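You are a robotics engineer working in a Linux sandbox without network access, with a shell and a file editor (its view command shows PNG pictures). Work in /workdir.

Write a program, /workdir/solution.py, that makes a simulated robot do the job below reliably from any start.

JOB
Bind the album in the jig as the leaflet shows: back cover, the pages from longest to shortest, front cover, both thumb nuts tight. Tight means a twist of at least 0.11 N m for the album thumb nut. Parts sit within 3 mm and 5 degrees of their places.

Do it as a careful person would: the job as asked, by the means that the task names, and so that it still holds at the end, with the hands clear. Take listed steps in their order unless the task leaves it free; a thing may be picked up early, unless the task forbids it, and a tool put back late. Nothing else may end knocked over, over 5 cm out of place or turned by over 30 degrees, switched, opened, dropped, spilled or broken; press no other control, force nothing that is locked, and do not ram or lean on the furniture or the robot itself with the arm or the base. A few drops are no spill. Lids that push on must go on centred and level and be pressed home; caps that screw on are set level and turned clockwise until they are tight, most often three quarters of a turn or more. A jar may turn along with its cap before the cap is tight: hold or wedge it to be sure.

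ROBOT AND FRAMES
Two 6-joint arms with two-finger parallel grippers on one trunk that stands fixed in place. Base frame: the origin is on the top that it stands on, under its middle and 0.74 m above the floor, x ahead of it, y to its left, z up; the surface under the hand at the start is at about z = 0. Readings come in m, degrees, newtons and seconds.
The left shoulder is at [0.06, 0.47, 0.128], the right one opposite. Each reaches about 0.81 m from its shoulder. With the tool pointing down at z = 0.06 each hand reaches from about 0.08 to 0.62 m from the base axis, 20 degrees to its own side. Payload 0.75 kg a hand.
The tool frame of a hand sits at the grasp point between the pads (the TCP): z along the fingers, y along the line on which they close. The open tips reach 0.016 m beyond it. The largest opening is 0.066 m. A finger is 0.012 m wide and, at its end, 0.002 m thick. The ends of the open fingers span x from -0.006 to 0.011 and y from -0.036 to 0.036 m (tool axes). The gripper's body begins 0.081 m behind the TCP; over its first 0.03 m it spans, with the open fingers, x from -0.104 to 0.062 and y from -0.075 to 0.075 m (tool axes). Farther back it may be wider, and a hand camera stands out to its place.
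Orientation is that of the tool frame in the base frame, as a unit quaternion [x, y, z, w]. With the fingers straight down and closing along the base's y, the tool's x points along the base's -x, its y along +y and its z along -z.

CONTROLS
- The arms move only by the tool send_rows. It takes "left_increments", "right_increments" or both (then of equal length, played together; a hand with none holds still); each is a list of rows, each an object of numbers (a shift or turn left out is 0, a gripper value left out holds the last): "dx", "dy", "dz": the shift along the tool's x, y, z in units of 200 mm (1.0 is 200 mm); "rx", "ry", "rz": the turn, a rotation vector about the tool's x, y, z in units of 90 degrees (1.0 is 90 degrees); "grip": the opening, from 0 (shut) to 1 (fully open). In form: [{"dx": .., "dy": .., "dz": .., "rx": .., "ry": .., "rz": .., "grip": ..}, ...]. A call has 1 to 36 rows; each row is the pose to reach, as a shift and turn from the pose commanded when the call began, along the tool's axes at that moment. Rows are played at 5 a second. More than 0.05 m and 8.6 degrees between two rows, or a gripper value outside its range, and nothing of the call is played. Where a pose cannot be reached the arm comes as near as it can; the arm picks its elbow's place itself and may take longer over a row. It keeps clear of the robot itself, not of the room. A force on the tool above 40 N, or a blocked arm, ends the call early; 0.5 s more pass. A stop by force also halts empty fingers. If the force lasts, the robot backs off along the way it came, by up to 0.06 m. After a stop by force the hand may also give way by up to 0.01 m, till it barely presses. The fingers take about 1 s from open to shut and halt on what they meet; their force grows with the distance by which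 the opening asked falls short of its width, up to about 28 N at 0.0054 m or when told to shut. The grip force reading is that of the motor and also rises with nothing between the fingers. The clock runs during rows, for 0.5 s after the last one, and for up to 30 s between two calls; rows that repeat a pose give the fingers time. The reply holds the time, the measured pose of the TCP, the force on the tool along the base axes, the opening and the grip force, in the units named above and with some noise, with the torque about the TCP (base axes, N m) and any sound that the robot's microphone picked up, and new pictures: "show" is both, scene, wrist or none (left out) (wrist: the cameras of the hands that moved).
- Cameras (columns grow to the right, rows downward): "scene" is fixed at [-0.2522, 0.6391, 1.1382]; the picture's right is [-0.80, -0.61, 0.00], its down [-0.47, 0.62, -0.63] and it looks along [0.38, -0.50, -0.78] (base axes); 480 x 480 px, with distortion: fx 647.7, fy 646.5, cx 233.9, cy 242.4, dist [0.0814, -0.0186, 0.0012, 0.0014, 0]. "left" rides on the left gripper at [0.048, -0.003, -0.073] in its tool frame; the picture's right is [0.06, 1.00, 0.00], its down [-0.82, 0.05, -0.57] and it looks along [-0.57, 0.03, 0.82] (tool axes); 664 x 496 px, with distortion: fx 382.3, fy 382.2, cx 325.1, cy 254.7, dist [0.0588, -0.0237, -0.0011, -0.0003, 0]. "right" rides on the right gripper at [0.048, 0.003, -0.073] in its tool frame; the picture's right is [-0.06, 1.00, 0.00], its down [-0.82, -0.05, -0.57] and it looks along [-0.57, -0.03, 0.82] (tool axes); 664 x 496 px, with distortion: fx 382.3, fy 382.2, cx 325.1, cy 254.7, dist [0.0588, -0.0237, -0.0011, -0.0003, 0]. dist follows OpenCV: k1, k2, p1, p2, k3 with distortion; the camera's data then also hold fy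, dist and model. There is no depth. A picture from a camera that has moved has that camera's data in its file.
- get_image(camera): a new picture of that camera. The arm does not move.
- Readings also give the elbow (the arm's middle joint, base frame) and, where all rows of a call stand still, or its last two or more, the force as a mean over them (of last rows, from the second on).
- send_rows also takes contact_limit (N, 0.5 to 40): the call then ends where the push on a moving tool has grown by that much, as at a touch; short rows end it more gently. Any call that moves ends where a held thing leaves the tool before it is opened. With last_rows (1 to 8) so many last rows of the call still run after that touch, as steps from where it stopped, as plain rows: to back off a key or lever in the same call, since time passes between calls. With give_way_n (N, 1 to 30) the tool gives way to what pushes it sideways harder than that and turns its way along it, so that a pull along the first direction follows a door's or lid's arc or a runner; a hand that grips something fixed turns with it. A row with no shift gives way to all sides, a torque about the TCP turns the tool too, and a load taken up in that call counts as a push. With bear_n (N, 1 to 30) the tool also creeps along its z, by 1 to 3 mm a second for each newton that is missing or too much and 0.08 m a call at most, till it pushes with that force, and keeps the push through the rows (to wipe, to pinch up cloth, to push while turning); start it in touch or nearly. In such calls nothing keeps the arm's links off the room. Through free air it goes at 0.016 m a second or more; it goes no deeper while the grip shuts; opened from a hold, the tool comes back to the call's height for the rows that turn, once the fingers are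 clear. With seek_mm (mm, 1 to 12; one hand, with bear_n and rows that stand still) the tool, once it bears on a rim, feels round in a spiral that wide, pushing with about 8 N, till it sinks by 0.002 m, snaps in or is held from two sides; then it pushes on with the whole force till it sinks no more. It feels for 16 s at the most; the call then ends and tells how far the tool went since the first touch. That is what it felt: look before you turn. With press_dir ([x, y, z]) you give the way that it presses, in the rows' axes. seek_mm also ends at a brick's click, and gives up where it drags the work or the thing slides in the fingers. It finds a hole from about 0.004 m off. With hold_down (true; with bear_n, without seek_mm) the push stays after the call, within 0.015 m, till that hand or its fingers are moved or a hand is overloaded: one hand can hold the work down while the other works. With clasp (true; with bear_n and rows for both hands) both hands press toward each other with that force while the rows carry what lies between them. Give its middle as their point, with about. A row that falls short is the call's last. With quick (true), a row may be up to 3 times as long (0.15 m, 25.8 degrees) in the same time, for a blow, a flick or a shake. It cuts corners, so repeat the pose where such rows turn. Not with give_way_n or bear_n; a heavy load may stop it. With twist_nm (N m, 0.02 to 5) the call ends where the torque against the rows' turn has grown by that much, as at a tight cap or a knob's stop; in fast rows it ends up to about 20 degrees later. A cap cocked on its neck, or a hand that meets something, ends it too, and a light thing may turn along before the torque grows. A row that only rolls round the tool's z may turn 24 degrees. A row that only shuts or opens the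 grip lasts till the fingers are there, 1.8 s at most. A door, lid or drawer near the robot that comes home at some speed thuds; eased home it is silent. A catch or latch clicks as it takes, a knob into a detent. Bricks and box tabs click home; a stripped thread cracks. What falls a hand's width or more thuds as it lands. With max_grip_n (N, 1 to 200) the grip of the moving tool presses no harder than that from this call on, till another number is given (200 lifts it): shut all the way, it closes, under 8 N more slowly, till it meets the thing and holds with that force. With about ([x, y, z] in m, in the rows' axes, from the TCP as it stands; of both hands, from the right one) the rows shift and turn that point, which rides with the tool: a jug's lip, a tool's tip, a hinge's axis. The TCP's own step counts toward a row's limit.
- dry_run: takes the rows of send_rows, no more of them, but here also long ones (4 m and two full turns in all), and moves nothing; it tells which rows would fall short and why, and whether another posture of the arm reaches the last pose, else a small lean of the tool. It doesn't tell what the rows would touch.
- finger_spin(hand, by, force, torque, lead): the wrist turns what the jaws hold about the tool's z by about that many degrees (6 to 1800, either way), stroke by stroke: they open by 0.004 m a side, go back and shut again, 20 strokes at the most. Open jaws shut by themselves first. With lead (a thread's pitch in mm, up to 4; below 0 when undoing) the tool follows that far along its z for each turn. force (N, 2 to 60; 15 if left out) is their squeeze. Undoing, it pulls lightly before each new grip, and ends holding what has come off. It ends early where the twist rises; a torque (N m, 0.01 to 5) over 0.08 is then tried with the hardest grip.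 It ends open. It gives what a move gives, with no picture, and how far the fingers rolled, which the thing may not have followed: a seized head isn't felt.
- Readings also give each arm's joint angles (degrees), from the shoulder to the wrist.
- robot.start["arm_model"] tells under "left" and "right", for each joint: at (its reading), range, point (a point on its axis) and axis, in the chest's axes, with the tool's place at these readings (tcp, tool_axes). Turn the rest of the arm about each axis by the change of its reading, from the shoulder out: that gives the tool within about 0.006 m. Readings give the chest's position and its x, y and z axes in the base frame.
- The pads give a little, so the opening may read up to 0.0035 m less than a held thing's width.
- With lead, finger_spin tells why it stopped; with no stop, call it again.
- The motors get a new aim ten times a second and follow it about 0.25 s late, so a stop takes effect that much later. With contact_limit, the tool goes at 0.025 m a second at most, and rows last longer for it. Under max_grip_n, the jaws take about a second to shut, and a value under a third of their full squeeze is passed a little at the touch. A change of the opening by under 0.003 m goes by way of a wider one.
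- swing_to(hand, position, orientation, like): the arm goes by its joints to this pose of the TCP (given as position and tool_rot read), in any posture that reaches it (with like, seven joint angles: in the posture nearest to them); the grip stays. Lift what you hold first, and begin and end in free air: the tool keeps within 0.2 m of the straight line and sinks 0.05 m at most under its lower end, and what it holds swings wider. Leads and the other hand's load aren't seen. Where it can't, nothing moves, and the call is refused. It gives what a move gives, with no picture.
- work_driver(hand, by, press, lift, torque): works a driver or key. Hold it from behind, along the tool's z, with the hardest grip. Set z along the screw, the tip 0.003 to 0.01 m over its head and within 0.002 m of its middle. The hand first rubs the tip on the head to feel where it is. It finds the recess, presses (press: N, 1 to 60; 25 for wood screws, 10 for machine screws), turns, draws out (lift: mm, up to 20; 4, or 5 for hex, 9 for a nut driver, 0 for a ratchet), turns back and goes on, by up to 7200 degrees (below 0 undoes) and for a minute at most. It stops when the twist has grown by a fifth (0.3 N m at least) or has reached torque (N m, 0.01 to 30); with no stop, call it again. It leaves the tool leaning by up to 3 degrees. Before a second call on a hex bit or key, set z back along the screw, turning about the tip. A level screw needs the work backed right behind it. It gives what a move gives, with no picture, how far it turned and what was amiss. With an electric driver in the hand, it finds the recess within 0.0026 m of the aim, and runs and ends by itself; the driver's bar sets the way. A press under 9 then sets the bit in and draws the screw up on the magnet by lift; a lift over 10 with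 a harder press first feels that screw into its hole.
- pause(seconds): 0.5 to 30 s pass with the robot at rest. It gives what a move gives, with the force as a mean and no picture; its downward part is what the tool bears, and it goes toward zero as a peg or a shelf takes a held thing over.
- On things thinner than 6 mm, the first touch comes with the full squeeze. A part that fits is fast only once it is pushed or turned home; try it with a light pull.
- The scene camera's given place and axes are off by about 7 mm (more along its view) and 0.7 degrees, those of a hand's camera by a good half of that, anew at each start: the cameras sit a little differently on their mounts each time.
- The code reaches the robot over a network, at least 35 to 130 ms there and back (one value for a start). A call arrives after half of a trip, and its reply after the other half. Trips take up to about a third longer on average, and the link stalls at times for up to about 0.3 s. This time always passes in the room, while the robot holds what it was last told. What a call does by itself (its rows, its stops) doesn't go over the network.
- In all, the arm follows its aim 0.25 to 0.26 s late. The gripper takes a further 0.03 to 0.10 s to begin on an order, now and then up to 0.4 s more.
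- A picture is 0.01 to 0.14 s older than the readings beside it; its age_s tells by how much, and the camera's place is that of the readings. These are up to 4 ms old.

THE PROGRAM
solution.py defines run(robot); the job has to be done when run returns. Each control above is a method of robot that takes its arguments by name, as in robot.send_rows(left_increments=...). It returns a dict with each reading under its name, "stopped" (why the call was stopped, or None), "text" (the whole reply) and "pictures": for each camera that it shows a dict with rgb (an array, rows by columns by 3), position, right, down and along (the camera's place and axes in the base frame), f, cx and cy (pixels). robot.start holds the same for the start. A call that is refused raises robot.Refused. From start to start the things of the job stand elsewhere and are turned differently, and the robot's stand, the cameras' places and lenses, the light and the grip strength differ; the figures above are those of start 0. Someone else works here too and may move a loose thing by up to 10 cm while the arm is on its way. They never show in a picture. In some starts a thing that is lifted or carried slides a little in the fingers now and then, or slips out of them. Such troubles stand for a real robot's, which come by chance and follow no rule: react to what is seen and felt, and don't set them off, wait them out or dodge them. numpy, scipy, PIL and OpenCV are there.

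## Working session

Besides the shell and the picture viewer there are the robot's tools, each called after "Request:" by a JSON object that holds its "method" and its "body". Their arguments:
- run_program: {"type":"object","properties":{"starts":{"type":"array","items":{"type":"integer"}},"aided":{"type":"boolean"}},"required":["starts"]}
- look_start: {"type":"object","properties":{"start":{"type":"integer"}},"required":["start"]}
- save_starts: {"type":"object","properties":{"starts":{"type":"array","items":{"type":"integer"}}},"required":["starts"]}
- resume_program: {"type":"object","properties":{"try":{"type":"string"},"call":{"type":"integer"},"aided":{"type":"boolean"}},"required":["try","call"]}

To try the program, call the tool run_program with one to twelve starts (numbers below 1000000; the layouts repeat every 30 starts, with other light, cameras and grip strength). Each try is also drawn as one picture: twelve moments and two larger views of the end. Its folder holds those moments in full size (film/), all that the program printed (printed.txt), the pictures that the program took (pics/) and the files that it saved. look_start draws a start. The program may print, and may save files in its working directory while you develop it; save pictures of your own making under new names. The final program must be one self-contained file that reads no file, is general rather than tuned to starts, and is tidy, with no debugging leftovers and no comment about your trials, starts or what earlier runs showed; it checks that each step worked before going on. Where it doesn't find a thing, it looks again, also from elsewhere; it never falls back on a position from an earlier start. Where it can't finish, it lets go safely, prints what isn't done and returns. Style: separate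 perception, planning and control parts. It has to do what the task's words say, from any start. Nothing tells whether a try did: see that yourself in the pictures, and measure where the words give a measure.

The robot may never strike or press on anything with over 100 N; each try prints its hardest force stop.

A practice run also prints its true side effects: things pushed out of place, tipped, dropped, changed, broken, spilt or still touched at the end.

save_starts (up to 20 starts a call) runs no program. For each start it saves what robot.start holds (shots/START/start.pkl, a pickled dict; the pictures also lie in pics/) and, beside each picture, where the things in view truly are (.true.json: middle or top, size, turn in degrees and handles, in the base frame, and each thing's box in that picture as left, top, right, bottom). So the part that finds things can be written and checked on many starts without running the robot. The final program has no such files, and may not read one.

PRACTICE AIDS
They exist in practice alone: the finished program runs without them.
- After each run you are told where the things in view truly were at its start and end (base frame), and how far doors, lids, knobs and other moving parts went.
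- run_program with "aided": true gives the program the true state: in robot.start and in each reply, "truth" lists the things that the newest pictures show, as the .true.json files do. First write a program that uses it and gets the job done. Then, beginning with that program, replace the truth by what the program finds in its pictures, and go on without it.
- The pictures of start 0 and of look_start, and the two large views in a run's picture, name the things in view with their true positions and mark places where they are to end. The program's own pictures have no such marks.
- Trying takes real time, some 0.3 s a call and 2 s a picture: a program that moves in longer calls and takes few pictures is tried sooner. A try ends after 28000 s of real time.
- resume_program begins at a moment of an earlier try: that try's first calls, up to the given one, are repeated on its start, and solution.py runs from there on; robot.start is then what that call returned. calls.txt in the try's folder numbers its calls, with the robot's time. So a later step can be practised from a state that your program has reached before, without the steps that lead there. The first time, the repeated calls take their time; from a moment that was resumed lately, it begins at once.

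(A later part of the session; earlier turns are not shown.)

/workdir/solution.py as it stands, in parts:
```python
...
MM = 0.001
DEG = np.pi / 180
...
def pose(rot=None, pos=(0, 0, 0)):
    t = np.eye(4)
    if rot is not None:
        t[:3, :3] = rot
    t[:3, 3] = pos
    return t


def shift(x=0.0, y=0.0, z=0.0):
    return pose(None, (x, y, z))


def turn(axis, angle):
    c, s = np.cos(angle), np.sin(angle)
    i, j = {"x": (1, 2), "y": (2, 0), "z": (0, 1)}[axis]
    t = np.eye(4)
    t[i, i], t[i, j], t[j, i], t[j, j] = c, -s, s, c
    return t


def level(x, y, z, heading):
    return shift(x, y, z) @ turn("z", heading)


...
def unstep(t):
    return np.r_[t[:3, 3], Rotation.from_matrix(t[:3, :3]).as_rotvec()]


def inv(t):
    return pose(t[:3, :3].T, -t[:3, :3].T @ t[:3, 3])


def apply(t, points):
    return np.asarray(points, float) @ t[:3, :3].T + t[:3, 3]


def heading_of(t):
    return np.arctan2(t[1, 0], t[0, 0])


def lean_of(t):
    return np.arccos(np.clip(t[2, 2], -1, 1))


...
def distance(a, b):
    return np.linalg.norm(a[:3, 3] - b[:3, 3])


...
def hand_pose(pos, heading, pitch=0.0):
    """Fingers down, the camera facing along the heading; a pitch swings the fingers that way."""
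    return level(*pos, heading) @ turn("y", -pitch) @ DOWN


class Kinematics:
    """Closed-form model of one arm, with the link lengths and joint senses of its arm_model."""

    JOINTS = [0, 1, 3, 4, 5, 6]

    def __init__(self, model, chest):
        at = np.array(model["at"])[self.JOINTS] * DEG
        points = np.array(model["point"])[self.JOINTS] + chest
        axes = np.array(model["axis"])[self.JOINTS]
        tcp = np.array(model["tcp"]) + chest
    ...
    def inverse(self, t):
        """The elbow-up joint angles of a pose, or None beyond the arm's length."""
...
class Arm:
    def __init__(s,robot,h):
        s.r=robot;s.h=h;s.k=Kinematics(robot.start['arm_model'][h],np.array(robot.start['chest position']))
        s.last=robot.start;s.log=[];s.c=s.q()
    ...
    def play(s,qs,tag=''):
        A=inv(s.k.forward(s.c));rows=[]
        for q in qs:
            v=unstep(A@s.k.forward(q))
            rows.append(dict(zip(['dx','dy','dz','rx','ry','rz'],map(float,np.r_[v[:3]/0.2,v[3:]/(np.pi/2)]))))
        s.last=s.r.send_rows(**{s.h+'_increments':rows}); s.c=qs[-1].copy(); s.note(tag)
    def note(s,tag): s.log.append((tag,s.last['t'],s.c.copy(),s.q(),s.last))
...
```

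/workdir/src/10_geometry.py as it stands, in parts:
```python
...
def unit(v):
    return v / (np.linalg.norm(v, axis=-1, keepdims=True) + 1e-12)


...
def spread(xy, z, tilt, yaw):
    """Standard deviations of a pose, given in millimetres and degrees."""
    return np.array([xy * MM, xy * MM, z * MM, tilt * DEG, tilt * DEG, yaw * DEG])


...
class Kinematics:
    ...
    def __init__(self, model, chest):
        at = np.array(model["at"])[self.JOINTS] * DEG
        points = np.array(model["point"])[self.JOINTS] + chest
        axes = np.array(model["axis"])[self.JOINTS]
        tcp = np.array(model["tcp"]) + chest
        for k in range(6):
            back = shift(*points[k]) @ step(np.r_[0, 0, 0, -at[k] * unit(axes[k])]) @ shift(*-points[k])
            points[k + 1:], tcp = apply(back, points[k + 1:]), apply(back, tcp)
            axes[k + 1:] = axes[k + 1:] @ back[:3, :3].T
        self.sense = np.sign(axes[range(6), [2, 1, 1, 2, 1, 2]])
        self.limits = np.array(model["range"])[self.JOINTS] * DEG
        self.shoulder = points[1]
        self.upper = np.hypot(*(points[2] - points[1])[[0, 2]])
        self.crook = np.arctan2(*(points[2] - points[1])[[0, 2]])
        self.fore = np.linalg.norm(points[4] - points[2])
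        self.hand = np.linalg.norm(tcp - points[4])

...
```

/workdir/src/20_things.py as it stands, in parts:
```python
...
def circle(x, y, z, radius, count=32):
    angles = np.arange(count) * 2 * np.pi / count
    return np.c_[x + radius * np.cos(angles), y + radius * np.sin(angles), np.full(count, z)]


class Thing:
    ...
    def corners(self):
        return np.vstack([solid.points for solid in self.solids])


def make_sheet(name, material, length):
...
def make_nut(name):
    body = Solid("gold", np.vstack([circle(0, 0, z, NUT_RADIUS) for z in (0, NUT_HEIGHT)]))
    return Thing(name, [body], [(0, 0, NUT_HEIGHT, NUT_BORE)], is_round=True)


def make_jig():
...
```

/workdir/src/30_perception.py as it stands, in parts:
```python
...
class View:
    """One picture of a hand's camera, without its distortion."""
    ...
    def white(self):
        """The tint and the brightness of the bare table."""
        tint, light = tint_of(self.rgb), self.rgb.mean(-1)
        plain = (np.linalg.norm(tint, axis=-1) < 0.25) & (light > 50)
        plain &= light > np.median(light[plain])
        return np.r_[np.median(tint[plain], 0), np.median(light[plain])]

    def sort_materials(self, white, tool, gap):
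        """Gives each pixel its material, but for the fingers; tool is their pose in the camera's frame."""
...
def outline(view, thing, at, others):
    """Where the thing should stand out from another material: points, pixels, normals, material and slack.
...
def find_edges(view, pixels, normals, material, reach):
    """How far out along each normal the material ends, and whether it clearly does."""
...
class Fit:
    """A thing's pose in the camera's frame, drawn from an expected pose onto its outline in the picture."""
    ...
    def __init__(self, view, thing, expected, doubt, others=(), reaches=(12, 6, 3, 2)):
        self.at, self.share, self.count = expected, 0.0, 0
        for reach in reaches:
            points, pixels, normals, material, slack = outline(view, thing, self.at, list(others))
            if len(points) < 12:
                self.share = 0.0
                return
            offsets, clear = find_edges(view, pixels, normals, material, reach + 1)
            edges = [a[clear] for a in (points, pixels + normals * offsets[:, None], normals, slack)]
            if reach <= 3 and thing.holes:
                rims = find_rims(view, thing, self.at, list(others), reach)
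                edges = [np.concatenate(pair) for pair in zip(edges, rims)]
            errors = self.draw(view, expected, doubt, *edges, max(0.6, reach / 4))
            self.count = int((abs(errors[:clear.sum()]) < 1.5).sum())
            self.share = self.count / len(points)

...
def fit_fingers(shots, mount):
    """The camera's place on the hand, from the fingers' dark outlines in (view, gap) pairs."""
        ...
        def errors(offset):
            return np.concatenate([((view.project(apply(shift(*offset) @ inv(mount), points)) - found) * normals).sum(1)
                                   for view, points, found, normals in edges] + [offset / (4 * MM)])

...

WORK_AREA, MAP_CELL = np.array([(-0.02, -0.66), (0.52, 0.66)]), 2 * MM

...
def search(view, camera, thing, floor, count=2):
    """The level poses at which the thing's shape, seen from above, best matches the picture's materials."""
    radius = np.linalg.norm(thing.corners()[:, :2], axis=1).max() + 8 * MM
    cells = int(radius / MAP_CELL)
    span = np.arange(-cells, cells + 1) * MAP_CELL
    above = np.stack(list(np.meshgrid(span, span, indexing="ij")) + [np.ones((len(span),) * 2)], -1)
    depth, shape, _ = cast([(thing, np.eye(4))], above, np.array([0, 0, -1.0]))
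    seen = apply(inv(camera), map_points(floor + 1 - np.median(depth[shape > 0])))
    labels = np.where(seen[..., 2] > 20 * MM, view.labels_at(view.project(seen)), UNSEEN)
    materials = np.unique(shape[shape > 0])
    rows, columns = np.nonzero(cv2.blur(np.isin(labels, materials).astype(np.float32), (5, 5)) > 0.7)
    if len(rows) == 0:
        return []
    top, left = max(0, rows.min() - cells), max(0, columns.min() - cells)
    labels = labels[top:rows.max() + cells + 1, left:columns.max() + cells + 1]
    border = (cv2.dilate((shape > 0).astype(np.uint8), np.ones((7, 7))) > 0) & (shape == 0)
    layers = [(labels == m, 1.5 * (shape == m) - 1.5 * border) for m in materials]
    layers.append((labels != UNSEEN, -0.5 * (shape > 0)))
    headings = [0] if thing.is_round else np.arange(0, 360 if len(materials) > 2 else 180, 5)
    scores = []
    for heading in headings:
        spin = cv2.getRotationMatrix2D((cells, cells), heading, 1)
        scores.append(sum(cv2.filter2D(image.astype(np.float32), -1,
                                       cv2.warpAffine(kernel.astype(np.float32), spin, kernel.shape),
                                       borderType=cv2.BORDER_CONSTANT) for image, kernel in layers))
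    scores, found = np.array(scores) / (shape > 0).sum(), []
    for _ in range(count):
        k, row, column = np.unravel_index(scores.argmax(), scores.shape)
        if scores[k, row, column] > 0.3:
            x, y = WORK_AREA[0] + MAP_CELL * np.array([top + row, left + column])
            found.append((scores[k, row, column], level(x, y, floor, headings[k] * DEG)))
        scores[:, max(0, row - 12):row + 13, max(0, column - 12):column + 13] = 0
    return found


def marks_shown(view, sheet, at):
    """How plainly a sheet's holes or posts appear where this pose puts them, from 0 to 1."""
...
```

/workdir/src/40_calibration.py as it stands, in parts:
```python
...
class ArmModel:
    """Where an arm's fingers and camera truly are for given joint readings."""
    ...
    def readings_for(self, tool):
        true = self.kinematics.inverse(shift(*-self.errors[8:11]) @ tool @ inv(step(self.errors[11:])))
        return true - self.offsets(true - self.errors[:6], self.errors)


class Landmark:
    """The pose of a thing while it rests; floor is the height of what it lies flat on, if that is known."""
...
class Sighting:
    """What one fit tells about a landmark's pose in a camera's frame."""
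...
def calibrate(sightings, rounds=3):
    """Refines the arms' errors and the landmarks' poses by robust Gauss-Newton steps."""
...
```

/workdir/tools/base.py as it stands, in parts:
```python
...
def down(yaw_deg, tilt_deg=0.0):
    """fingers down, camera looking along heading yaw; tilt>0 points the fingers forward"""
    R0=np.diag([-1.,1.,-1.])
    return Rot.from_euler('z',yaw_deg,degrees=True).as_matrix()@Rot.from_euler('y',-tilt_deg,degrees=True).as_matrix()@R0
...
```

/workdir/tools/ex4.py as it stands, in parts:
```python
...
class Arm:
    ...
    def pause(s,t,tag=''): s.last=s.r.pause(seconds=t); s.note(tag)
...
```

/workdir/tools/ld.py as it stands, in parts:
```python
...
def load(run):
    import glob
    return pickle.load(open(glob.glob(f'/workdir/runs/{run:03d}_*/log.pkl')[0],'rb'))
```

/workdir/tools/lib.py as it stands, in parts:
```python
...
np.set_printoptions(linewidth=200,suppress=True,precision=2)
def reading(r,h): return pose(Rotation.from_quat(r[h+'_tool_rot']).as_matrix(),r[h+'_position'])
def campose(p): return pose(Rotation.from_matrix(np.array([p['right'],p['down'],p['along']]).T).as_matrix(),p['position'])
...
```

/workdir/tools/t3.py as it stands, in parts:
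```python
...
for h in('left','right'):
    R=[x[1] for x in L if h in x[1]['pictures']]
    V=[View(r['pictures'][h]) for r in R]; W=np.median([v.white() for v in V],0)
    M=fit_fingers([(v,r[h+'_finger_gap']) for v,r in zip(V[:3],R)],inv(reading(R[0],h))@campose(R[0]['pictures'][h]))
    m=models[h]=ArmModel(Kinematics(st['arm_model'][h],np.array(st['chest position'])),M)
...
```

```bash
cd /workdir; python3 - <<'E'
p='src/30_perception.py';s=open(p).read()
s=s.replace("np.array([(-0.02, -0.66), (0.52, 0.66)]), 2 * MM","np.array([(-0.02, -0.66), (0.54, 0.66)]), 2.5 * MM")
s=s.replace("np.arange(0, 360 if len(materials) > 2 else 180, 5)","np.arange(0, 360 if len(materials) > 2 else 180, 6)")
s=s.replace("np.ones((7, 7))","np.ones((5, 5))").replace("(5, 5)) > 0.7","(4, 4)) > 0.7").replace("row - 12):row + 13","row - 8):row + 9").replace("column - 12):column + 13","column - 8):column + 9")
s=s.replace("self.at, self.share, self.count = expected, 0.0, 0","self.at, self.share, self.count, self.in_view = expected, 0.0, 0, 0")
s=s.replace('''            if len(points) < 12:
                self.share = 0.0''','''            self.in_view = self.in_view or len(points)
            if len(points) < 12:
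                self.share, self.count = 0.0, 0''')
open(p,'w').write(s)
E
cat > src/45_scene.py <<'E'


class Shot:
    """A picture, with the arm and the joint readings at which it was taken."""

    def __init__(self, model, q, view):
        self.model, self.q, self.view = model, q, view

    def camera(self):
        return self.model.camera(self.q)


class Scene:
    """What is known of the things. The album is the jig with all that has been put into it."""

    def __init__(self):
        self.sheets = [make_sheet(*sheet) for sheet in SHEETS]
        self.nuts = [make_nut("first thumb nut"), make_nut("second thumb nut")]
        self.album = make_jig()
        self.things = [self.album] + self.sheets + self.nuts
        self.sightings = []
        self.held, self.held_at = None, None

    def around(self, shot, thing):
        """The other things and their poses in the camera's frame."""
        to_camera = inv(shot.camera())
        placed = [(t, to_camera @ t.pose) for t in self.things if t is not thing and t.landmark]
        if self.held and self.held is not thing:
            placed.append((self.held, inv(shot.model.mount) @ self.held_at))
        return placed

    def candidates(self, shot, thing, floor, doubt):
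        """The fits that a search of the picture leads to, as (score, fit), the best first."""
        camera, found = shot.camera(), []
        others = self.around(shot, thing)
        for score, rough in search(shot.view, camera, thing, floor, 4 if thing.is_round else 2):
            fits = [Fit(shot.view, thing, inv(camera) @ rough @ turn("z", flip), doubt, others, (20, 12, 6, 3, 2))
                    for flip in ((0,) if thing.is_round else (0, np.pi))]
            if thing.is_round or not (thing.holes or thing.posts):
                fit, marks = fits[0], 1
            else:
                shown = [marks_shown(shot.view, thing, fit.at) * fit.share for fit in fits]
                fit, marks = fits[int(np.argmax(shown))], abs(shown[0] - shown[1])
            if score > 0.45 and marks > 0.2 and fit.share > 0.75 and fit.count > (20 if thing.is_round else 60):
                found.append((score + fit.share, fit))
        return sorted(found, key=lambda pair: -pair[0])

    def first_sight(self, shots):
        """Finds the jig and the sheets while the arms' errors are still unknown, and so calibrates the arms."""
        landmarks = []
        for thing in [self.album] + self.sheets:
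            floor = 0.0 if thing is self.album else RAIL_TOP
            found = [(score, shot, fit) for shot in shots
                     for score, fit in self.candidates(shot, thing, floor, spread(10, 20, 6, 6))[:1]]
            if not found:
                continue
            _, shot, fit = max(found, key=lambda entry: entry[0])
            landmark = Landmark(shot.camera() @ fit.at, floor)
            landmarks.append((thing, landmark))
            for _, shot, fit in found:
                if thing is self.album and (inv(landmark.pose) @ shot.camera() @ fit.at)[0, 0] < 0:
                    fit = Fit(shot.view, thing, fit.at @ turn("z", np.pi), spread(10, 20, 6, 6), reaches=(3, 2))
                gap = inv(landmark.pose) @ shot.camera() @ fit.at
                if np.linalg.norm(gap[:2, 3]) < 90 * MM and gap[0, 0] > np.cos(25 * DEG):
                    self.sightings.append(Sighting(shot.model, shot.q, landmark, fit))
        if self.sightings:
            calibrate(self.sightings, 12)
            self.sightings = [s for s in self.sightings if s.misfit < 10]
            calibrate(self.sightings)
        for thing, landmark in landmarks:
            if any(s.landmark is landmark for s in self.sightings):
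                thing.landmark = landmark

    def found_at(self, shot, thing, fit):
        """Gives the thing a new place, with a floor if it lies flat at the height of one."""
        at = shot.camera() @ fit.at
        floor = min((0.0, BOARD_TOP, RAIL_TOP), key=lambda height: abs(height - at[2, 3]))
        flat = abs(floor - at[2, 3]) < 2 * MM and lean_of(at) < 2 * DEG and not thing.is_round
        thing.landmark = Landmark(at, 0.0 if thing is self.album else floor if flat else None)
        self.sightings.append(Sighting(shot.model, shot.q, thing.landmark, fit))

    def find(self, shot, thing):
        """Searches the picture for a thing whose place is not known."""
        floor, doubt = (0.0, spread(6, 2, 1, 6)) if thing is self.album else (10 * MM, spread(8, 10, 6, 6))
        for _, fit in self.candidates(shot, thing, floor, doubt):
            at = shot.camera() @ fit.at
            taken = thing.is_round and any(t.landmark and t is not thing and distance(t.pose, at) < 20 * MM
                                           for t in self.nuts)
            if -8 * MM < at[2, 3] < 75 * MM and not taken:
                self.found_at(shot, thing, fit)
                calibrate(self.sightings, 2)
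                return True
        return False

    def notice(self, shot):
        """Checks every thing that should be in the picture; returns those that were seen."""
        camera, seen, gone = shot.camera(), [], []
        for thing in self.things:
            if not thing.landmark:
                continue
            doubt = spread(4, 2, 1, 3) if thing.landmark.floor is not None else spread(4, 4, 3, 3)
            fit = Fit(shot.view, thing, inv(camera) @ thing.pose, doubt, self.around(shot, thing))
            if fit.share > 0.65 and fit.count >= 25:
                self.sightings.append(Sighting(shot.model, shot.q, thing.landmark, fit))
                seen.append((thing, fit, self.sightings[-1]))
            elif fit.share < 0.4 and fit.in_view > (25 if thing.is_round else 60):
                gone.append(thing)
        if seen:
            calibrate(self.sightings)
        moved = [entry for entry in seen if entry[2].misfit > 8]
        for thing, fit, sighting in moved:
            self.sightings.remove(sighting)
            self.found_at(shot, thing, fit)
        if moved:
            calibrate(self.sightings)
        for thing in gone:
            thing.landmark = None
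        return [entry[0] for entry in seen] + [thing for thing in gone if self.find(shot, thing)]

    def check_held(self, shot):
        """Measures how the held thing lies in the fingers; False if it is not seen there."""
        expected, others = inv(shot.model.mount) @ self.held_at, self.around(shot, self.held)
        for doubt, reaches in ((spread(3, 2, 2, 2), (12, 6, 3, 2)), (spread(8, 5, 8, 5), (45, 30, 20, 12, 6, 3, 2))):
            fit = Fit(shot.view, self.held, expected, doubt, others, reaches)
            if fit.share > 0.7 and fit.count >= 30:
                self.held_at = shot.model.mount @ fit.at
                return True
        return False

    def add_to_album(self, thing, at):
        """Makes a thing part of the album, at this pose in the jig's frame."""
        self.album.solids += [solid.moved(at) for solid in thing.solids]
        self.album.posts += [tuple(apply(at, post)) for post in thing.posts]
        self.things.remove(thing)
        thing.landmark = None
E
cat > src/50_planning.py <<'E'


# ======================================================================================
# Planning: where each part goes, and which hand takes it how
# ======================================================================================

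SHEET_DEPTH, NUT_DEPTH = 12.5 * MM, 19 * MM     # from the TCP down to the underside of the held part
FINGERTIP = 16 * MM
CARRY_HEIGHT = 85 * MM                          # of a carried part's underside


def raised(t, height):
    return shift(z=height) @ t


def flattened(t):
    return level(*t[:3, 3], heading_of(t))


def strain(model, *tools):
    """How near the poses come to the limits of an arm; infinite where one is out of its reach."""
    kinematics, total = model.kinematics, 0.0
    for tool in tools:
        q = model.readings_for(tool)
        room = np.minimum(q - kinematics.limits[0], kinematics.limits[1] - q).min()
        bend = q[2] * kinematics.sense[2] - kinematics.crook
        if room < 5 * DEG or bend < 16 * DEG:
            return np.inf
        total += max(0, 1 - room / (25 * DEG)) ** 2 + 4 * max(0, 1 - bend / (50 * DEG)) ** 2
    return total


class Grip:
    """An arm and the pose of its fingers in the part's frame; lean tips the part while it is put down."""

    def __init__(self, side, tool, cost, lean=0.0):
        self.side, self.tool, self.cost, self.lean = side, tool, cost, lean


def sheet_place(number, sheet, first):
    """A sheet's pose in the jig's frame, given that of the back cover: its holes are round the posts."""
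    length = np.ptp(sheet.corners()[:, 0])
    return first @ shift((length - SHEETS[0][2]) / 2, 0, number * SHEET_THICKNESS)


def tipped(place, lean):
    """The place, tipped about the line of the holes."""
    return place @ shift(y=HOLES_FROM_MIDDLE) @ turn("x", lean) @ shift(y=-HOLES_FROM_MIDDLE)


def plan_sheet(models, sheet, start, place):
    """The easiest grip with which one arm can take a sheet across its width and lower it at the place."""
    between_holes = np.mean(HOLES_FROM_END) - np.ptp(sheet.corners()[:, 0]) / 2
    grips = []
    for lean in (0, 5, -5, 10, -10, 15, -15):
        low = tipped(place, lean * DEG)
        high = raised(low, CARRY_HEIGHT - place[2, 3])
        for side, model in models.items():
            for flip in (0, np.pi):
                for along in np.arange(-18, 19, 9) * MM:
                    for pitch in np.arange(-20, 26, 5) * DEG:
                        tool = hand_pose(along, 0, 0, flip, pitch) @ shift(z=-SHEET_DEPTH)
                        cost = strain(model, high @ tool, low @ tool, start @ tool, raised(start, 70 * MM) @ tool)
                        cost += (pitch / (15 * DEG)) ** 2 + ((along - between_holes / 3) / (25 * MM)) ** 2
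                        grips.append(Grip(side, tool, cost + (lean / 6) ** 2, lean * DEG))
        best = min(grips, key=lambda grip: grip.cost)
        if best.cost < 4:
            break
    return best


def plan_album(models, scene):
    """The back cover's pose in the jig: flush end to the left as in the leaflet, if the arms can work so."""
    def cost(first):
        total = 3 * np.sin(heading_of(scene.album.pose @ first))
        for number in (0, 1, len(SHEETS) - 2):
            sheet = scene.sheets[number]
            if sheet.landmark:
                total += plan_sheet(models, sheet, sheet.pose,
                                    scene.album.pose @ sheet_place(number, sheet, first)).cost / 3
        return total

    return min((level(0, 0, BED_TOP, flip) for flip in (0, np.pi)), key=cost)


def peeps(tool, points, ahead=28 * MM, aside=52 * MM):
    """Poses near a tool pose from which the camera sees one of the points past the fingers' load."""
    forward, across = unit(tool[:3, 0] * (1, 1, 0)), unit(tool[:3, 1] * (1, 1, 0))
    poses = []
    for point in points:
        under = tool[:3, 3] + tool[:3, 2] * (point[2] - tool[2, 3]) / tool[2, 2]
        for side in (-1, 1):
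            poses.append(shift(*(point - under - ahead * forward - side * aside * across)) @ tool)
    return sorted(poses, key=lambda other: distance(other, tool))


def survey_poses(side):
    """Views over an arm's half of the table, with the wrist in many postures."""
    s = 1 if side == "left" else -1
    return [hand_pose(x, s * y, z, s * heading * DEG, pitch * DEG) for x, y, z, heading, pitch in (
        (0.19, 0.36, 0.23, 0, -5), (0.18, 0.17, 0.23, 0, -5), (0.28, 0.10, 0.19, -90, -5),
        (0.27, 0.16, 0.16, 60, -10), (0.30, 0.33, 0.15, -30, -15))]


def parking_pose(side):
    return hand_pose(0.28, 0.47 if side == "left" else -0.47, 0.2, 0)
E
cat > src/60_control.py <<'E'


# ======================================================================================
# Control: moving one arm to true poses through its soft, sticky joints
# ======================================================================================

class Trouble(Exception):
    """A step did not work out."""


class Arm:
    PLAY = np.array([0.25, 0.5, 0.5, 0.1, 0.1, 0.3]) * DEG      # how far each joint trails its aim
    FULL_OPENING = 66 * MM

    def __init__(self, robot, side):
        self.robot, self.side = robot, side
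        start = robot.start
        self.kinematics = Kinematics(start["arm_model"][side], np.array(start["chest position"]))
        self.read(start)
        picture = start["pictures"][side]
        axes = Rotation.from_matrix(np.array([picture[key] for key in ("right", "down", "along")]).T)
        mount = inv(self.kinematics.forward(self.q)) @ pose(axes.as_matrix(), picture["position"])
        self.model = ArmModel(self.kinematics, mount)
        self.aim, self.way = self.q.copy(), np.zeros(6)
        self.white, self.parked = None, False

    def read(self, reply):
        rotation = Rotation.from_quat(reply[self.side + "_tool_rot"]).as_matrix()
        self.q = self.kinematics.inverse(pose(rotation, reply[self.side + "_position"]))
        self.gap = reply[self.side + "_finger_gap"]
        return reply

    def tool(self):
        return self.model.tool(self.q)

    def picture(self):
        return View(self.read(self.robot.get_image(camera=self.side))["pictures"][self.side])

    def shot(self, view, q, gap):
        view.sort_materials(self.white, inv(self.model.mount), gap)
        return Shot(self.model, q, view)

    def look(self):
        view = self.picture()
        return self.shot(view, self.q, self.gap)

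    def send(self, rows, **options):
        self.parked = False
        reply = self.read(self.robot.send_rows(**{self.side + "_increments": rows}, **options))
        if reply["stopped"]:
            self.aim, self.way = self.q.copy(), np.zeros(6)
            raise Trouble(f"the {self.side} arm stopped: {reply['stopped']}")

    def set_opening(self, gap):
        self.send([{"grip": float(np.clip(gap / self.FULL_OPENING, 0, 1))}] * 2)

    def drive(self, aim, stride):
        """Moves the aim there in a straight line, easing in and out, by at most this much a row."""
        origin = self.aim
        ends = self.kinematics.forward(np.array([origin, aim]))
        swing = abs(aim - origin)
        length = max(distance(*ends) / stride, (swing[[0, 3, 5]].sum() + abs((aim - origin)[[1, 2, 4]].sum())) / (7 * DEG))
        shares = np.interp(np.linspace(0, 1, int(length * 1.25) + 2)[1:], (0, 0.2, 0.8, 1), (0, 0.125, 0.875, 1))
        path = self.kinematics.forward(origin + shares[:, None] * (aim - origin))
        path[:, :3, 3] = ends[0, :3, 3] + shares[:, None] * (ends[1] - ends[0])[:3, 3]
        path = np.concatenate([path, path[-1:]])
        for first in range(0, len(path), 36):
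            part = path[first:first + 36]
            steps = unstep(inv(self.kinematics.forward(self.aim)) @ part) / np.repeat((0.2, 90 * DEG), 3)
            self.aim = self.kinematics.inverse(part[-1])
            self.send([dict(zip(("dx", "dy", "dz", "rx", "ry", "rz"), map(float, row))) for row in steps])

    def move(self, tool, stride=35 * MM):
        """One move to a pose, allowing for the joints' play."""
        goal = self.model.readings_for(tool)
        rest = goal - self.q
        way = np.where(abs(rest) > 0.04 * DEG, np.sign(rest), self.way)
        lead = np.clip(self.aim - self.q, -3 * self.PLAY, 3 * self.PLAY) + 0.4 * self.PLAY * (way - self.way)
        far = np.clip(abs(rest) / (2 * DEG), 0, 1)
        lead = np.where(way == self.way, lead, far * way * self.PLAY + (1 - far) * lead)
        self.way = way
        self.drive(goal + lead, stride)

    def miss(self, tool):
        """How far the fingers are beside a pose, a turn counting at 50 mm, and how far above it."""
        now = self.tool()
        beside = np.linalg.norm((now - tool)[:2, 3]) + 50 * MM * np.linalg.norm(unstep(inv(now) @ tool)[3:])
        return beside, now[2, 3] - tool[2, 3]

    def settle(self, tool, beside=0.7 * MM, above=1.5 * MM, tries=8):
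        """Corrects until the fingers are at the pose; a height within the tolerance is left as it is."""
        for _ in range(tries):
            off, height = self.miss(tool)
            if off < beside and abs(height) < above:
                return True
            self.move(raised(tool, height if abs(height) < above else 0), 12 * MM)
        off, height = self.miss(tool)
        return off < 2 * beside and abs(height) < 2 * above

    def lower(self, tool, stride=7 * MM):
        """Goes down to a pose in short, corrected steps; returns how far above it something held the hand up."""
        stuck = 0
        while stuck < 2:
            height = self.miss(tool)[1]
            if height < 0.6 * MM:
                break
            wanted = height / np.ceil(height / stride)
            self.move(raised(tool, height - wanted), 6 * MM)
            stuck = stuck + 1 if height - self.miss(tool)[1] < 0.3 * wanted else 0
        return self.miss(tool)[1]

    def rise(self, height):
        """Lifts the fingers straight up to at least this height."""
        tool = self.tool()
        if tool[2, 3] < height - 3 * MM:
            self.move(raised(tool, height - tool[2, 3]), 15 * MM)

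    def travel(self, tool):
        """Goes to a pose in free air, keeping above everything on the table."""
        if np.linalg.norm((self.tool() - tool)[:2, 3]) > 15 * MM:
            self.rise(CARRY_HEIGHT + SHEET_DEPTH - 5 * MM)
        self.move(tool)

    def park(self):
        if not self.parked:
            self.rise(CARRY_HEIGHT + SHEET_DEPTH + 15 * MM)
            self.move(parking_pose(self.side))
            self.parked = True
E
cat > src/70_job.py <<'E'


# ======================================================================================
# The job
# ======================================================================================

class Binder:
    def __init__(self, robot):
        self.arms = {side: Arm(robot, side) for side in ("left", "right")}
        self.models = {side: arm.model for side, arm in self.arms.items()}
        self.scene = Scene()
        self.first = None

    def use(self, side):
        """The arm of this side, with the other one out of its way."""
        self.arms["right" if side == "left" else "left"].park()
        return self.arms[side]

    def survey(self):
        shots = []
        for side in ("right", "left"):
            arm, taken = self.use(side), []
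            for tool in survey_poses(side):
                arm.travel(tool)
                taken.append((arm.picture(), arm.q, arm.gap))
            arm.white = np.median([view.white() for view, _, _ in taken], 0)
            arm.model.mount = fit_fingers([(view, gap) for view, _, gap in taken], arm.model.mount)
            shots += [arm.shot(*entry) for entry in taken]
        self.scene.first_sight(shots)
        for thing in self.scene.things:
            any(thing.landmark or self.scene.find(shot, thing) for shot in shots)

    def see(self, arm, thing):
        """Looks at a thing, and makes sure that it is still about where it was."""
        before = thing.pose
        if thing not in self.scene.notice(arm.look()):
            raise Trouble(f"the {thing.name} is not seen where it was")
        if distance(before, thing.pose) > 8 * MM:
            raise Trouble(f"the {thing.name} has moved")

    def check_held(self, arm):
        shot = arm.look()
        if not self.scene.check_held(shot):
            raise Trouble(f"the {self.scene.held.name} is not seen in the fingers")
        return shot

    def pick(self, arm, thing, grip, width):
        def tool():
            return (flattened(thing.pose) if lean_of(thing.pose) < 3 * DEG else thing.pose) @ grip.tool

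        arm.travel(raised(tool(), 70 * MM))
        self.see(arm, thing)
        arm.move(raised(tool(), 20 * MM), 20 * MM)
        self.see(arm, thing)
        arm.settle(raised(tool(), 14 * MM), 1.0 * MM, 3 * MM)
        arm.lower(tool(), 8 * MM)
        held_at = inv(arm.tool()) @ thing.pose
        arm.set_opening(0)
        if not width - 6 * MM < arm.gap < width + 3 * MM:
            raise Trouble(f"the fingers did not close on the {thing.name}")
        held_at[1, 3] = 0
        self.scene.held, self.scene.held_at, thing.landmark = thing, held_at, None
        arm.rise(arm.tool()[2, 3] + 20 * MM)
        self.check_held(arm)

    def release(self, arm):
        arm.set_opening(arm.FULL_OPENING)
        self.scene.held = None

    def stack(self, number, sheet):
        scene, album = self.scene, self.scene.album

        def place():
            return album.pose @ sheet_place(number, sheet, self.first)

        def tool(height):
            low = tipped(place(), grip.lean)
            return raised(low, height - low[2, 3]) @ inv(scene.held_at)

        grip = plan_sheet(self.models, sheet, sheet.pose, place())
        arm = self.use(grip.side)
        self.pick(arm, sheet, grip, SHEET_WIDTH)
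        points = apply(album.pose, album.posts or [(-80 * MM, 0, BED_TOP), (80 * MM, 0, BED_TOP)])
        arm.travel(next(t for t in peeps(tool(CARRY_HEIGHT), points) if np.isfinite(strain(arm.model, t))))
        scene.notice(self.check_held(arm))
        entry = BED_TOP + (POST_TOP if number else 5 * MM)
        arm.move(tool(entry + 22 * MM))
        arm.settle(tool(entry + 8 * MM), 0.6 * MM, 3 * MM)
        self.check_held(arm)
        arm.settle(tool(entry + 6 * MM), 0.6 * MM, 3 * MM)
        arm.lower(tool(entry - 4.5 * MM))
        self.check_held(arm)
        arm.lower(tool(place()[2, 3] + (5 * MM if number else 0)), 10 * MM)
        self.release(arm)
        arm.rise(0.12)
        shot = arm.look()
        fit = Fit(shot.view, sheet, inv(shot.camera()) @ place(), spread(3, 2, 2, 2), scene.around(shot, sheet))
        at = inv(album.pose) @ shot.camera() @ fit.at
        print(sheet.name, fit.share, unstep(inv(sheet_place(number, sheet, self.first)) @ at) / spread(1, 1, 1, 1))
        at = level(*at[:2, 3], BED_TOP + number * SHEET_THICKNESS, heading_of(at))
        scene.add_to_album(sheet, at)
        if number == 0:
            self.first = at
        scene.notice(shot)

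    def bind(self):
        self.survey()
        self.first = plan_album(self.models, self.scene)
        for number, sheet in enumerate(self.scene.sheets):
            self.stack(number, sheet)
        for arm in self.arms.values():
            arm.park()


def run(robot):
    Binder(robot).bind()
E
mkdir -p dev; cat > dev/debug.py <<'E'


# ---- development logger (not part of the final program) ----
import pickle as _pk, time as _time, traceback as _tb
np.set_printoptions(linewidth=200, suppress=True, precision=2)
_log = open("log.txt", "w", buffering=1); _D = {"pics": 0, "t": 0, "calls": 0, "moves": [], "shots": []}
_U = spread(1, 1, 1, 1)
def _say(*a): print("[%5.1f c%d p%d]" % (_D["t"], _D["calls"], _D["pics"]), *a, file=_log)
def _p(t): return np.r_[t[:3, 3] / MM, heading_of(t) / DEG, lean_of(t) / DEG]
_print = print
def print(*a, **k):
    if "file" not in k: _say("PRINT", *a)
    _print(*a, **k)
def _wrap(cls, name, after=None, before=None):
    if not hasattr(cls, name): return
    old = getattr(cls, name)
    def new(self, *a, **k):
        b = before(self, *a, **k) if before else None
        r = old(self, *a, **k)
        if after: after(self, r, b, *a, **k)
        return r
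    setattr(cls, name, new)
class _Robot:
    def __init__(s, r): s._r = r; s.start = r.start; s.Refused = r.Refused
    def __getattr__(s, n):
        f = getattr(s._r, n)
        def g(**k):
            r = f(**k); _D["calls"] += 1; _D["t"] = r.get("t", _D["t"]); _D["last"] = r
            if r["pictures"]: _D["pics"] += 1
            if r["stopped"] or n != "send_rows" and n != "get_image": _say(n, {a: b for a, b in k.items() if "incr" not in a}, "STOPPED" if r["stopped"] else "", r["stopped"])
            ex = [l for l in r["text"].split("\n") if not l.startswith(("t:", "left_", "right_", "chest", "truth")) and "joints allow" not in l and l.strip()]
            if ex and n != "get_image": _say("   TEXT", ex)
            if r.get("truth"): _D["truth"] = r["truth"]
            return r
        return g
def _mv(s, r, b, tool, *a, **k):
    goal = s.model.readings_for(tool); _D["moves"].append((s.side, _D["t"], b[0], b[1], goal, s.aim.copy(), s.q.copy()))
    e = s.tool() ; _say("  move", s.side[0], "to", _p(tool), "err", np.r_[(e - tool)[:3, 3] / MM, unstep(inv(tool) @ e)[3:] / DEG], "F", _D["last"][s.side + "_ft_force"])
_wrap(Arm, "move", _mv, lambda s, *a, **k: (s.aim.copy(), s.q.copy()))
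_wrap(Arm, "set_opening", lambda s, r, b, g: _say("  opening", s.side[0], round(g / MM), "->", s.gap, _D["last"][s.side + "_grip_force"]))
_wrap(Arm, "lower", lambda s, r, b, *a, **k: _say("  lowered, left", round(r / MM, 1)))
_fits = []
_wrap(Fit, "__init__", lambda s, r, b, view, thing, expected, doubt, others=(), *a, **k: _fits.append((s, view, thing, list(others), expected)))
_PAL = np.array([(110,110,110),(255,240,200),(110,60,30),(220,170,100),(140,50,180),(40,80,220),(30,160,60),(255,220,0),(255,120,0),(220,20,20),(0,0,0)], np.uint8)
def _draw(view):
    im = np.ascontiguousarray(view.rgb.astype(np.uint8))
    last = {}
    for e in _fits:
        if e[1] is view and (e[2].name not in last or e[0].count >= last[e[2].name][0].count): last[e[2].name] = e
    for f, v, th, oth, _ in last.values():
        P, px, n, m, sl = outline(v, th, f.at, oth)
        if not len(P): continue
        o, ok = find_edges(v, px, n, m, 3)
        for a, k, e in zip(px, ok, o / sl): cv2.circle(im, tuple((a * 16).round().astype(int)), 20, (0, 255, 255) if k and abs(e) < 1.5 else (255, 0, 255), -1, cv2.LINE_AA, 4)
    cv2.imwrite("fit_%03d.jpg" % view.number, im[..., ::-1])
_wrap(Arm, "picture", lambda s, r, b: setattr(r, "number", _D["pics"]))
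_wrap(Arm, "shot", lambda s, r, b, view, q, gap: _D["shots"].append((view.number, s.side, q, gap, s.white, s.model.mount)))
def _fl(n):
    for f, v, th, oth, ex in _fits[n:]:
        if f.in_view >= 12: _say("    fit", th.name, "%.2f %d/%d" % (f.share, f.count, f.in_view), "d", unstep(inv(ex) @ f.at) / _U, "sd", getattr(f, "doubt", _U * 0) / _U)
def _not(s, r, b, shot):
    _fl(b[0]); _draw(shot.view); _say("  noticed", [(t.name, _p(t.pose)) for t in r if t is s.album or t.landmark not in b[2]], "misfits", np.array([x.misfit for x in s.sightings[b[1]:]])); del _fits[:-12]
_wrap(Scene, "notice", _not, lambda s, shot: (len(_fits), len(s.sightings), [t.landmark for t in s.things]))
_wrap(Scene, "check_held", lambda s, r, b, shot: (_fl(b), _draw(shot.view), _say("  held", r, unstep(inv(hand_pose(0, 0, 0, 0)) @ inv(s.held_at)) / _U)), lambda s, shot: len(_fits))
_wrap(Scene, "find", lambda s, r, b, shot, th: _say("  find", th.name, "pic", shot.view.number, r and _p(th.pose)))
def _fs(s, r, b, shots):
    for sh in shots: _draw(sh.view)
    _say("first sight", len(s.sightings), np.array([x.misfit for x in s.sightings]))
    for t in s.things: _say("   ", t.name, t.landmark and (_p(t.pose), sum(x.landmark is t.landmark for x in s.sightings)))
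    _fits.clear()
_wrap(Scene, "first_sight", _fs)
def _cal(s):
    for h, m in s.models.items(): _say("cal", h, m.errors[:8] / DEG, m.errors[8:14] / MM, m.errors[14:] / DEG, "mount", m.mount[:3, 3] / MM, "white", s.arms[h].white)
_wrap(Binder, "survey", lambda s, r, b: _cal(s))
_wrap(Binder, "pick", None, lambda s, arm, th, grip, *a, **k: _say("PICK", th.name, arm.side, _p(th.pose), "grip", unstep(inv(hand_pose(0, 0, 0, 0)) @ grip.tool) / _U, "cost %.1f lean %.0f" % (grip.cost, grip.lean / DEG)))
_wrap(Binder, "__init__", lambda s, *a: _D.__setitem__("binder", s))
_run = run
def run(robot):
    t0 = _time.process_time()
    try: _run(_Robot(robot))
    except Exception:
        _say(_tb.format_exc()); _print(_tb.format_exc()[-600:])
    b = _D.pop("binder"); _cal(b); _say("cpu", _time.process_time() - t0); _D.pop("last", None)
    _pk.dump(_D, open("dbg.pkl", "wb"))
E
cat > build.sh <<'E'
#!/bin/bash
# build.sh [final] [extra files]
cd /workdir
if [ "$1" = final ]; then cat src/*.py > solution.py; else cat src/*.py "$@" dev/debug.py > solution.py; fi
python3 -m py_compile solution.py && wc -l solution.py
E
chmod +x build.sh; ./build.sh
cat > tools/t6.py <<'E'
exec(open('/workdir/tools/lib.py').read())
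for s in range(30):
    st=pickle.load(open(f'shots/{s}/start.pkl','rb')); T={}
    for f in glob.glob(f'shots/{s}/pics/*.true.json'):
        for x in json.load(open(f))['things']: T[x['name'] if 'jig' in x['name'] else round(x['size'][0],3)]=x
    models={h:ArmModel(Kinematics(st['arm_model'][h],np.array(st['chest position'])),np.eye(4)) for h in('left','right')}
    if s==0: print([[round(strain(models[h],t),1) for t in survey_poses(h)+[parking_pose(h)]] for h in models])
    sc=Scene(); j=T['binding jig']; sc.album.landmark=Landmark(level(*j['centre'][:2],0,j['yaw']*DEG))
    for sh,(n,m,L) in zip(sc.sheets,SHEETS):
        x=T.get(round(L,3))
        if x: sh.landmark=Landmark(level(*x['centre'][:2],0.016,((x['yaw']+45)%90-45)*DEG))
    t=time.time();first=plan_album(models,sc);o=[]
    for k,sh in enumerate(sc.sheets):
        if sh.landmark and k in(0,1,2,3,5,7):
            g=plan_sheet(models,sh,sh.pose,sc.album.pose@sheet_place(k,sh,first))
            o.append('%s%s %+3.0f p%+3.0f l%+3.0f c%.1f'%(g.side[0],'f' if g.tool[0,0]>0 else ' ',g.tool[0,3]/MM,np.degrees(np.arcsin(g.tool[2,0])),g.lean/DEG,g.cost))
    print('%2d %4.0f'%(s,heading_of(sc.album.pose@first)/DEG),' | '.join(o),'%.0fs'%(time.time()-t))
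E
python3 tools/t6.py
```

```text
1204 solution.pyTraceback (most recent call last):
  File "/workdir/tools/t6.py", line 7, in <module>
    if s==0: print([[round(strain(models[h],t),1) for t in survey_poses(h)+[parking_pose(h)]] for h in models])
                           ~~~~~~^^^^^^^^^^^^^
  File "/workdir/src/50_planning.py", line 25, in strain
    room = np.minimum(q - kinematics.limits[0], kinematics.limits[1] - q).min()
                      ~~^~~~~~~~~~~~~~~~~~~~~~
ValueError: operands could not be broadcast together with shapes (6,) (2,) 
```

```bash
cd /workdir; sed -i 's/self.limits = np.array(model\["range"\])\[self.JOINTS\] \* DEG/self.limits = np.array(model["range"])[self.JOINTS].T * DEG/' src/10_geometry.py; python3 tools/t6.py
```

```text
[[0.0, 0.0, 0.0, 0.0, 0.0, 0.0], [0.0, 0.0, 0.0, 0.0, 0.0, 0.0]]
 0  -48 l  -10 p -5 l +0 c0.2 | r   -9 p -0 l +0 c0.0 | r   -9 p -0 l +0 c0.0 | l   -9 p -0 l +0 c0.1 | r   -0 p -0 l +0 c0.0 | l   -0 p -0 l +0 c0.0 1s
 1  -90 l  -20 p-10 l +0 c0.7 | r   -9 p -0 l +0 c0.0 | rf  -9 p -0 l +0 c0.0 | l  -11 p-10 l +0 c0.5 | rf  +0 p -0 l +0 c0.0 | l  -10 p -5 l +0 c0.3 1s
 2  -90 l   -9 p -0 l +0 c0.0 | r   +3 p+15 l +0 c2.0 | rf +12 p-15 l +0 c2.1 | l   -9 p -0 l +0 c0.0 | r  +13 p+20 l +0 c2.5 | l   -0 p -0 l +0 c0.0 1s
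 3    0 l   -9 p -0 l +0 c0.0 | r  -22 p-20 l+10 c7.6 | l  -23 p-25 l +0 c4.8 | l   -9 p -0 l +0 c0.0 | r  -21 p-15 l+10 c7.1 | l   -0 p -0 l +0 c0.0 3s
 4  -90 l   -9 p -0 l +0 c0.0 | rf  -9 p -0 l +0 c0.0 | rf  -9 p -0 l +0 c0.1 | l   -9 p -0 l +0 c0.0 | rf  +1 p -5 l +0 c0.1 | l   -0 p -0 l +0 c0.0 2s
 5  -90 l  -18 p -0 l +0 c0.1 | rf  -9 p -0 l +0 c0.0 | rf  -9 p -0 l +0 c0.0 | l   -9 p -0 l +0 c0.0 | rf  +0 p -0 l +0 c0.0 | l   -0 p -0 l +0 c0.0 1s
 6  -90 l  -20 p-10 l +0 c0.7 | r   -9 p -0 l +0 c0.0 | rf  -9 p -0 l +0 c0.0 | l  -11 p-10 l +0 c0.5 | r   -0 p -0 l +0 c0.0 | l  -10 p -5 l +0 c0.3 1s
 7  -90 l   -9 p -0 l +0 c0.0 | rf  -9 p -0 l +0 c0.0 | rf  -9 p -0 l +0 c0.1 | l   -9 p -0 l +0 c0.0 | rf  +1 p -5 l +0 c0.1 | l   -0 p -0 l +0 c0.0 2s
 8  -90 l  -19 p -5 l +0 c0.3 | r   -9 p -0 l +0 c0.0 | rf  -9 p -0 l +0 c0.0 | l  -10 p -5 l +0 c0.2 | r   -0 p -0 l +0 c0.1 | l   -1 p -5 l +0 c0.1 1s
 9  -54 l  -20 p-10 l +0 c1.0 | r   -9 p -0 l +0 c0.0 | r   -9 p -0 l +0 c0.0 | l  -20 p-10 l +0 c0.8 | r   -0 p -0 l +0 c0.0 | l   -2 p-10 l +0 c0.5 1s
10 -124 l   -9 p -0 l +0 c0.0 | rf  -9 p -0 l +0 c0.1 | rf  -9 p -0 l +0 c0.0 | l   -9 p -0 l +0 c0.0 | rf  +0 p -0 l +0 c0.0 | l   -0 p -0 l +0 c0.0 1s
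11    5 l  -21 p-15 l +0 c1.9 | r   -9 p -0 l +0 c0.0 | r   -9 p -0 l +0 c0.0 | l  -20 p-10 l +0 c1.7 | r   -0 p -0 l +0 c0.0 | lf -11 p+10 l +0 c1.4 1s
12  -90 l  -18 p -0 l +0 c0.1 | rf  -9 p -0 l +0 c0.0 | rf  -9 p -0 l +0 c0.0 | l   -9 p -0 l +0 c0.0 | rf  +0 p -0 l +0 c0.0 | l   -0 p -0 l +0 c0.0 2s
13  -19 l   -9 p -0 l +0 c0.0 | r   -9 p -0 l +0 c0.0 | r   -9 p -0 l +0 c0.0 | l   -9 p -0 l +0 c0.0 | r   -0 p -0 l +0 c0.0 | l   -0 p -0 l +0 c0.0 2s
14  -90 l  -18 p -0 l +0 c0.1 | r   -9 p -0 l +0 c0.0 | rf  -9 p -0 l +0 c0.0 | l   -9 p -0 l +0 c0.0 | rf  +0 p -0 l +0 c0.0 | l   -0 p -0 l +0 c0.0 2s
15  -90 l  -21 p-15 l +0 c1.4 | r   -9 p -0 l +0 c0.0 | r   -9 p -0 l +0 c0.0 | l  -20 p-10 l +0 c1.1 | r   -0 p -0 l +0 c0.0 | l  -11 p-10 l +0 c0.8 1s
16  -90 l  -18 p -0 l +0 c0.1 | rf  -9 p -0 l +0 c0.0 | rf  -9 p -0 l +0 c0.0 | l   -9 p -0 l +0 c0.0 | rf  +0 p -0 l +0 c0.0 | l   -0 p -0 l +0 c0.0 1s
17 -173 l   -9 p -0 l +0 c0.0 | r   -8 p +5 l +0 c0.5 | rf  +1 p -5 l +0 c0.5 | l   -9 p -0 l +0 c0.0 | r   +2 p+10 l +0 c0.7 | l   -0 p -0 l +0 c0.0 1s
18  -90 l   -9 p -0 l +0 c0.0 | rf  +3 p-15 l +0 c2.0 | rf +12 p-15 l +0 c2.1 | l   -9 p -0 l +0 c0.0 | r  +13 p+20 l +0 c2.5 | l   -0 p -0 l +0 c0.0 1s
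19  -90 l  -20 p-10 l +0 c0.7 | r   -9 p -0 l +0 c0.0 | rf  -9 p -0 l +0 c0.0 | l  -11 p-10 l +0 c0.5 | rf  +0 p -0 l +0 c0.0 | l  -10 p -5 l +0 c0.3 1s
20  -90 l   -9 p -0 l +0 c0.0 | rf  -9 p -0 l +0 c0.1 | rf  -9 p -0 l +0 c0.1 | l   -9 p -0 l +0 c0.0 | rf  +1 p -5 l +0 c0.1 | l   -0 p -0 l +0 c0.0 1s
21  -90 l  -20 p-10 l +0 c0.7 | r   -9 p -0 l +0 c0.0 | rf  -9 p -0 l +0 c0.0 | l  -11 p-10 l +0 c0.5 | r   -0 p -0 l +0 c0.0 | l  -10 p -5 l +0 c0.3 1s
22  -32 l  -20 p-10 l +0 c0.8 | r   -9 p -0 l +0 c0.0 | r   -9 p -0 l +0 c0.0 | l  -11 p-10 l +0 c0.7 | r   -0 p -0 l +0 c0.0 | l  -10 p -5 l +0 c0.5 1s
23  -57 l  -19 p -5 l +0 c0.2 | r   -9 p -0 l +0 c0.0 | r   -9 p -0 l +0 c0.0 | l  -10 p -5 l +0 c0.1 | r   -0 p -0 l +0 c0.0 | l   -0 p -0 l +0 c0.1 1s
24  -10 l   -9 p -0 l +0 c0.0 | r   -9 p -0 l +0 c0.2 | r   -9 p -0 l +0 c0.2 | l   -9 p -0 l +0 c0.0 | rf  +0 p -0 l +0 c0.2 | l   -0 p -0 l +0 c0.0 1s
25  -90 l  -18 p -0 l +0 c0.1 | r   -9 p -0 l +0 c0.0 | rf  -9 p -0 l +0 c0.0 | l   -9 p -0 l +0 c0.0 | rf  +0 p -0 l +0 c0.0 | l   -0 p -0 l +0 c0.0 1s
26  -90 l   -9 p -0 l +0 c0.0 | r   +3 p+15 l +0 c1.9 | rf +12 p-15 l +0 c2.1 | l   -9 p -0 l +0 c0.0 | r  +13 p+20 l +0 c2.5 | l   -0 p -0 l +0 c0.0 1s
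27  -90 l  -18 p -0 l +0 c0.1 | r   -9 p -0 l +0 c0.0 | rf  -9 p -0 l +0 c0.0 | l   -9 p -0 l +0 c0.0 | rf  +0 p -0 l +0 c0.0 | l   -0 p -0 l +0 c0.0 1s
28  -90 l  -19 p -5 l +0 c0.3 | r   -9 p -0 l +0 c0.0 | rf  -9 p -0 l +0 c0.0 | l  -10 p -5 l +0 c0.2 | r   -0 p -0 l +0 c0.1 | l   -1 p -5 l +0 c0.1 1s
29  -27 l   -9 p -0 l +0 c0.1 | r   -9 p -0 l +0 c0.0 | r   -9 p -0 l +0 c0.0 | l   -9 p -0 l +0 c0.0 | r   -0 p -0 l +0 c0.0 | l   -0 p -0 l +0 c0.0 1s
```

```bash
cd /workdir; ./build.sh
```

```text
1204 solution.py
```

Request:
{"method": "run_program", "body": {"starts": [19], "aided": true}}

```text
start 19: the program ran to its end; ended at 8 s after 3 calls; force stops 0; side effects: none; picture: runs/011_start19/film.png
truly, at the start (base frame, m): binding jig middle [0.285, -0.08, 0.013], turned -90.0 degrees; album back cover middle [0.31, 0.097, 0.034], turned -6.0 degrees; album page middle [0.324, -0.398, 0.018], turned -4.0 degrees; album page middle [0.334, -0.246, 0.018], turned -4.0 degrees; album page middle [0.335, 0.323, 0.018], turned -6.0 degrees; album page middle [0.319, -0.473, 0.018], turned -4.0 degrees; album page middle [0.329, -0.322, 0.018], turned -4.0 degrees; album page middle [0.318, 0.172, 0.018], turned -6.0 degrees; album front cover middle [0.326, 0.248, 0.018], turned -6.0 degrees; album thumb nut middle [0.193, 0.148, 0.013], turned -96.0 degrees; album thumb nut middle [0.21, -0.276, 0.013], turned -94.0 degrees; second album board middle [0.302, -0.358, 0.008], turned -94.0 degrees; album leaflet middle [0.567, -0.065, 0.133], turned -87.0 degrees; first album board middle [0.297, 0.213, 0.008], turned -96.0 degrees
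truly, at the end (base frame, m): binding jig middle [0.285, -0.08, 0.013], turned -90.0 degrees; album back cover middle [0.31, 0.097, 0.034], turned -6.0 degrees; album page middle [0.324, -0.398, 0.018], turned -4.0 degrees; album page middle [0.334, -0.246, 0.018], turned -4.0 degrees; album page middle [0.335, 0.323, 0.018], turned -6.0 degrees; album page middle [0.319, -0.473, 0.018], turned -4.0 degrees; album page middle [0.329, -0.322, 0.018], turned -4.0 degrees; album page middle [0.318, 0.172, 0.018], turned -6.0 degrees; album front cover middle [0.326, 0.248, 0.018], turned -6.0 degrees; album thumb nut middle [0.193, 0.148, 0.013], turned -96.0 degrees; album thumb nut middle [0.21, -0.276, 0.013], turned -94.0 degrees; second album board middle [0.302, -0.358, 0.008], turned -94.0 degrees; first album board middle [0.297, 0.213, 0.008], turned -96.0 degrees
 File "solution.py", line 1029, in survey
    taken.append((arm.picture(), arm.q, arm.gap))
                  ~~~~~~~~~~~^^
  File "solution.py", line 1139, in new
    r = old(self, *a, **k)
  File "solution.py", line 913, in picture
    return View(self.read(self.robot.get_image(camera=self.side))["pictures"][self.side])
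                ~~~~~~~~~^^^^^^^^^^^^^^^^^^^^^^^^^^^^^^^^^^^^^^^^
  File "solution.py", line 904, in read
    rotation = Rotation.from_quat(reply[self.side + "_tool_rot"]).as_matrix()
                                  ~~~~~^^^^^^^^^^^^^^^^^^^^^^^^^
KeyError: 'right_tool_rot'
```

```bash
cd /workdir; python3 - <<'E'
p='src/60_control.py';s=open(p).read()
s=s.replace('''        return View(self.read(self.robot.get_image(camera=self.side))["pictures"][self.side])''','''        self.read(self.robot.pause(seconds=0.5))
        return View(self.robot.get_image(camera=self.side)["pictures"][self.side])''')
open(p,'w').write(s)
p='dev/debug.py';s=open(p).read()
s=s.replace('''; _D["last"] = r''','''; _D["last"] = r if "left_position" in r else _D["last"]''').replace('''n != "send_rows" and n != "get_image":''','''n not in ("send_rows", "get_image", "pause"):''')
open(p,'w').write(s)
E
./build.sh
```

```text
1205 solution.py
```

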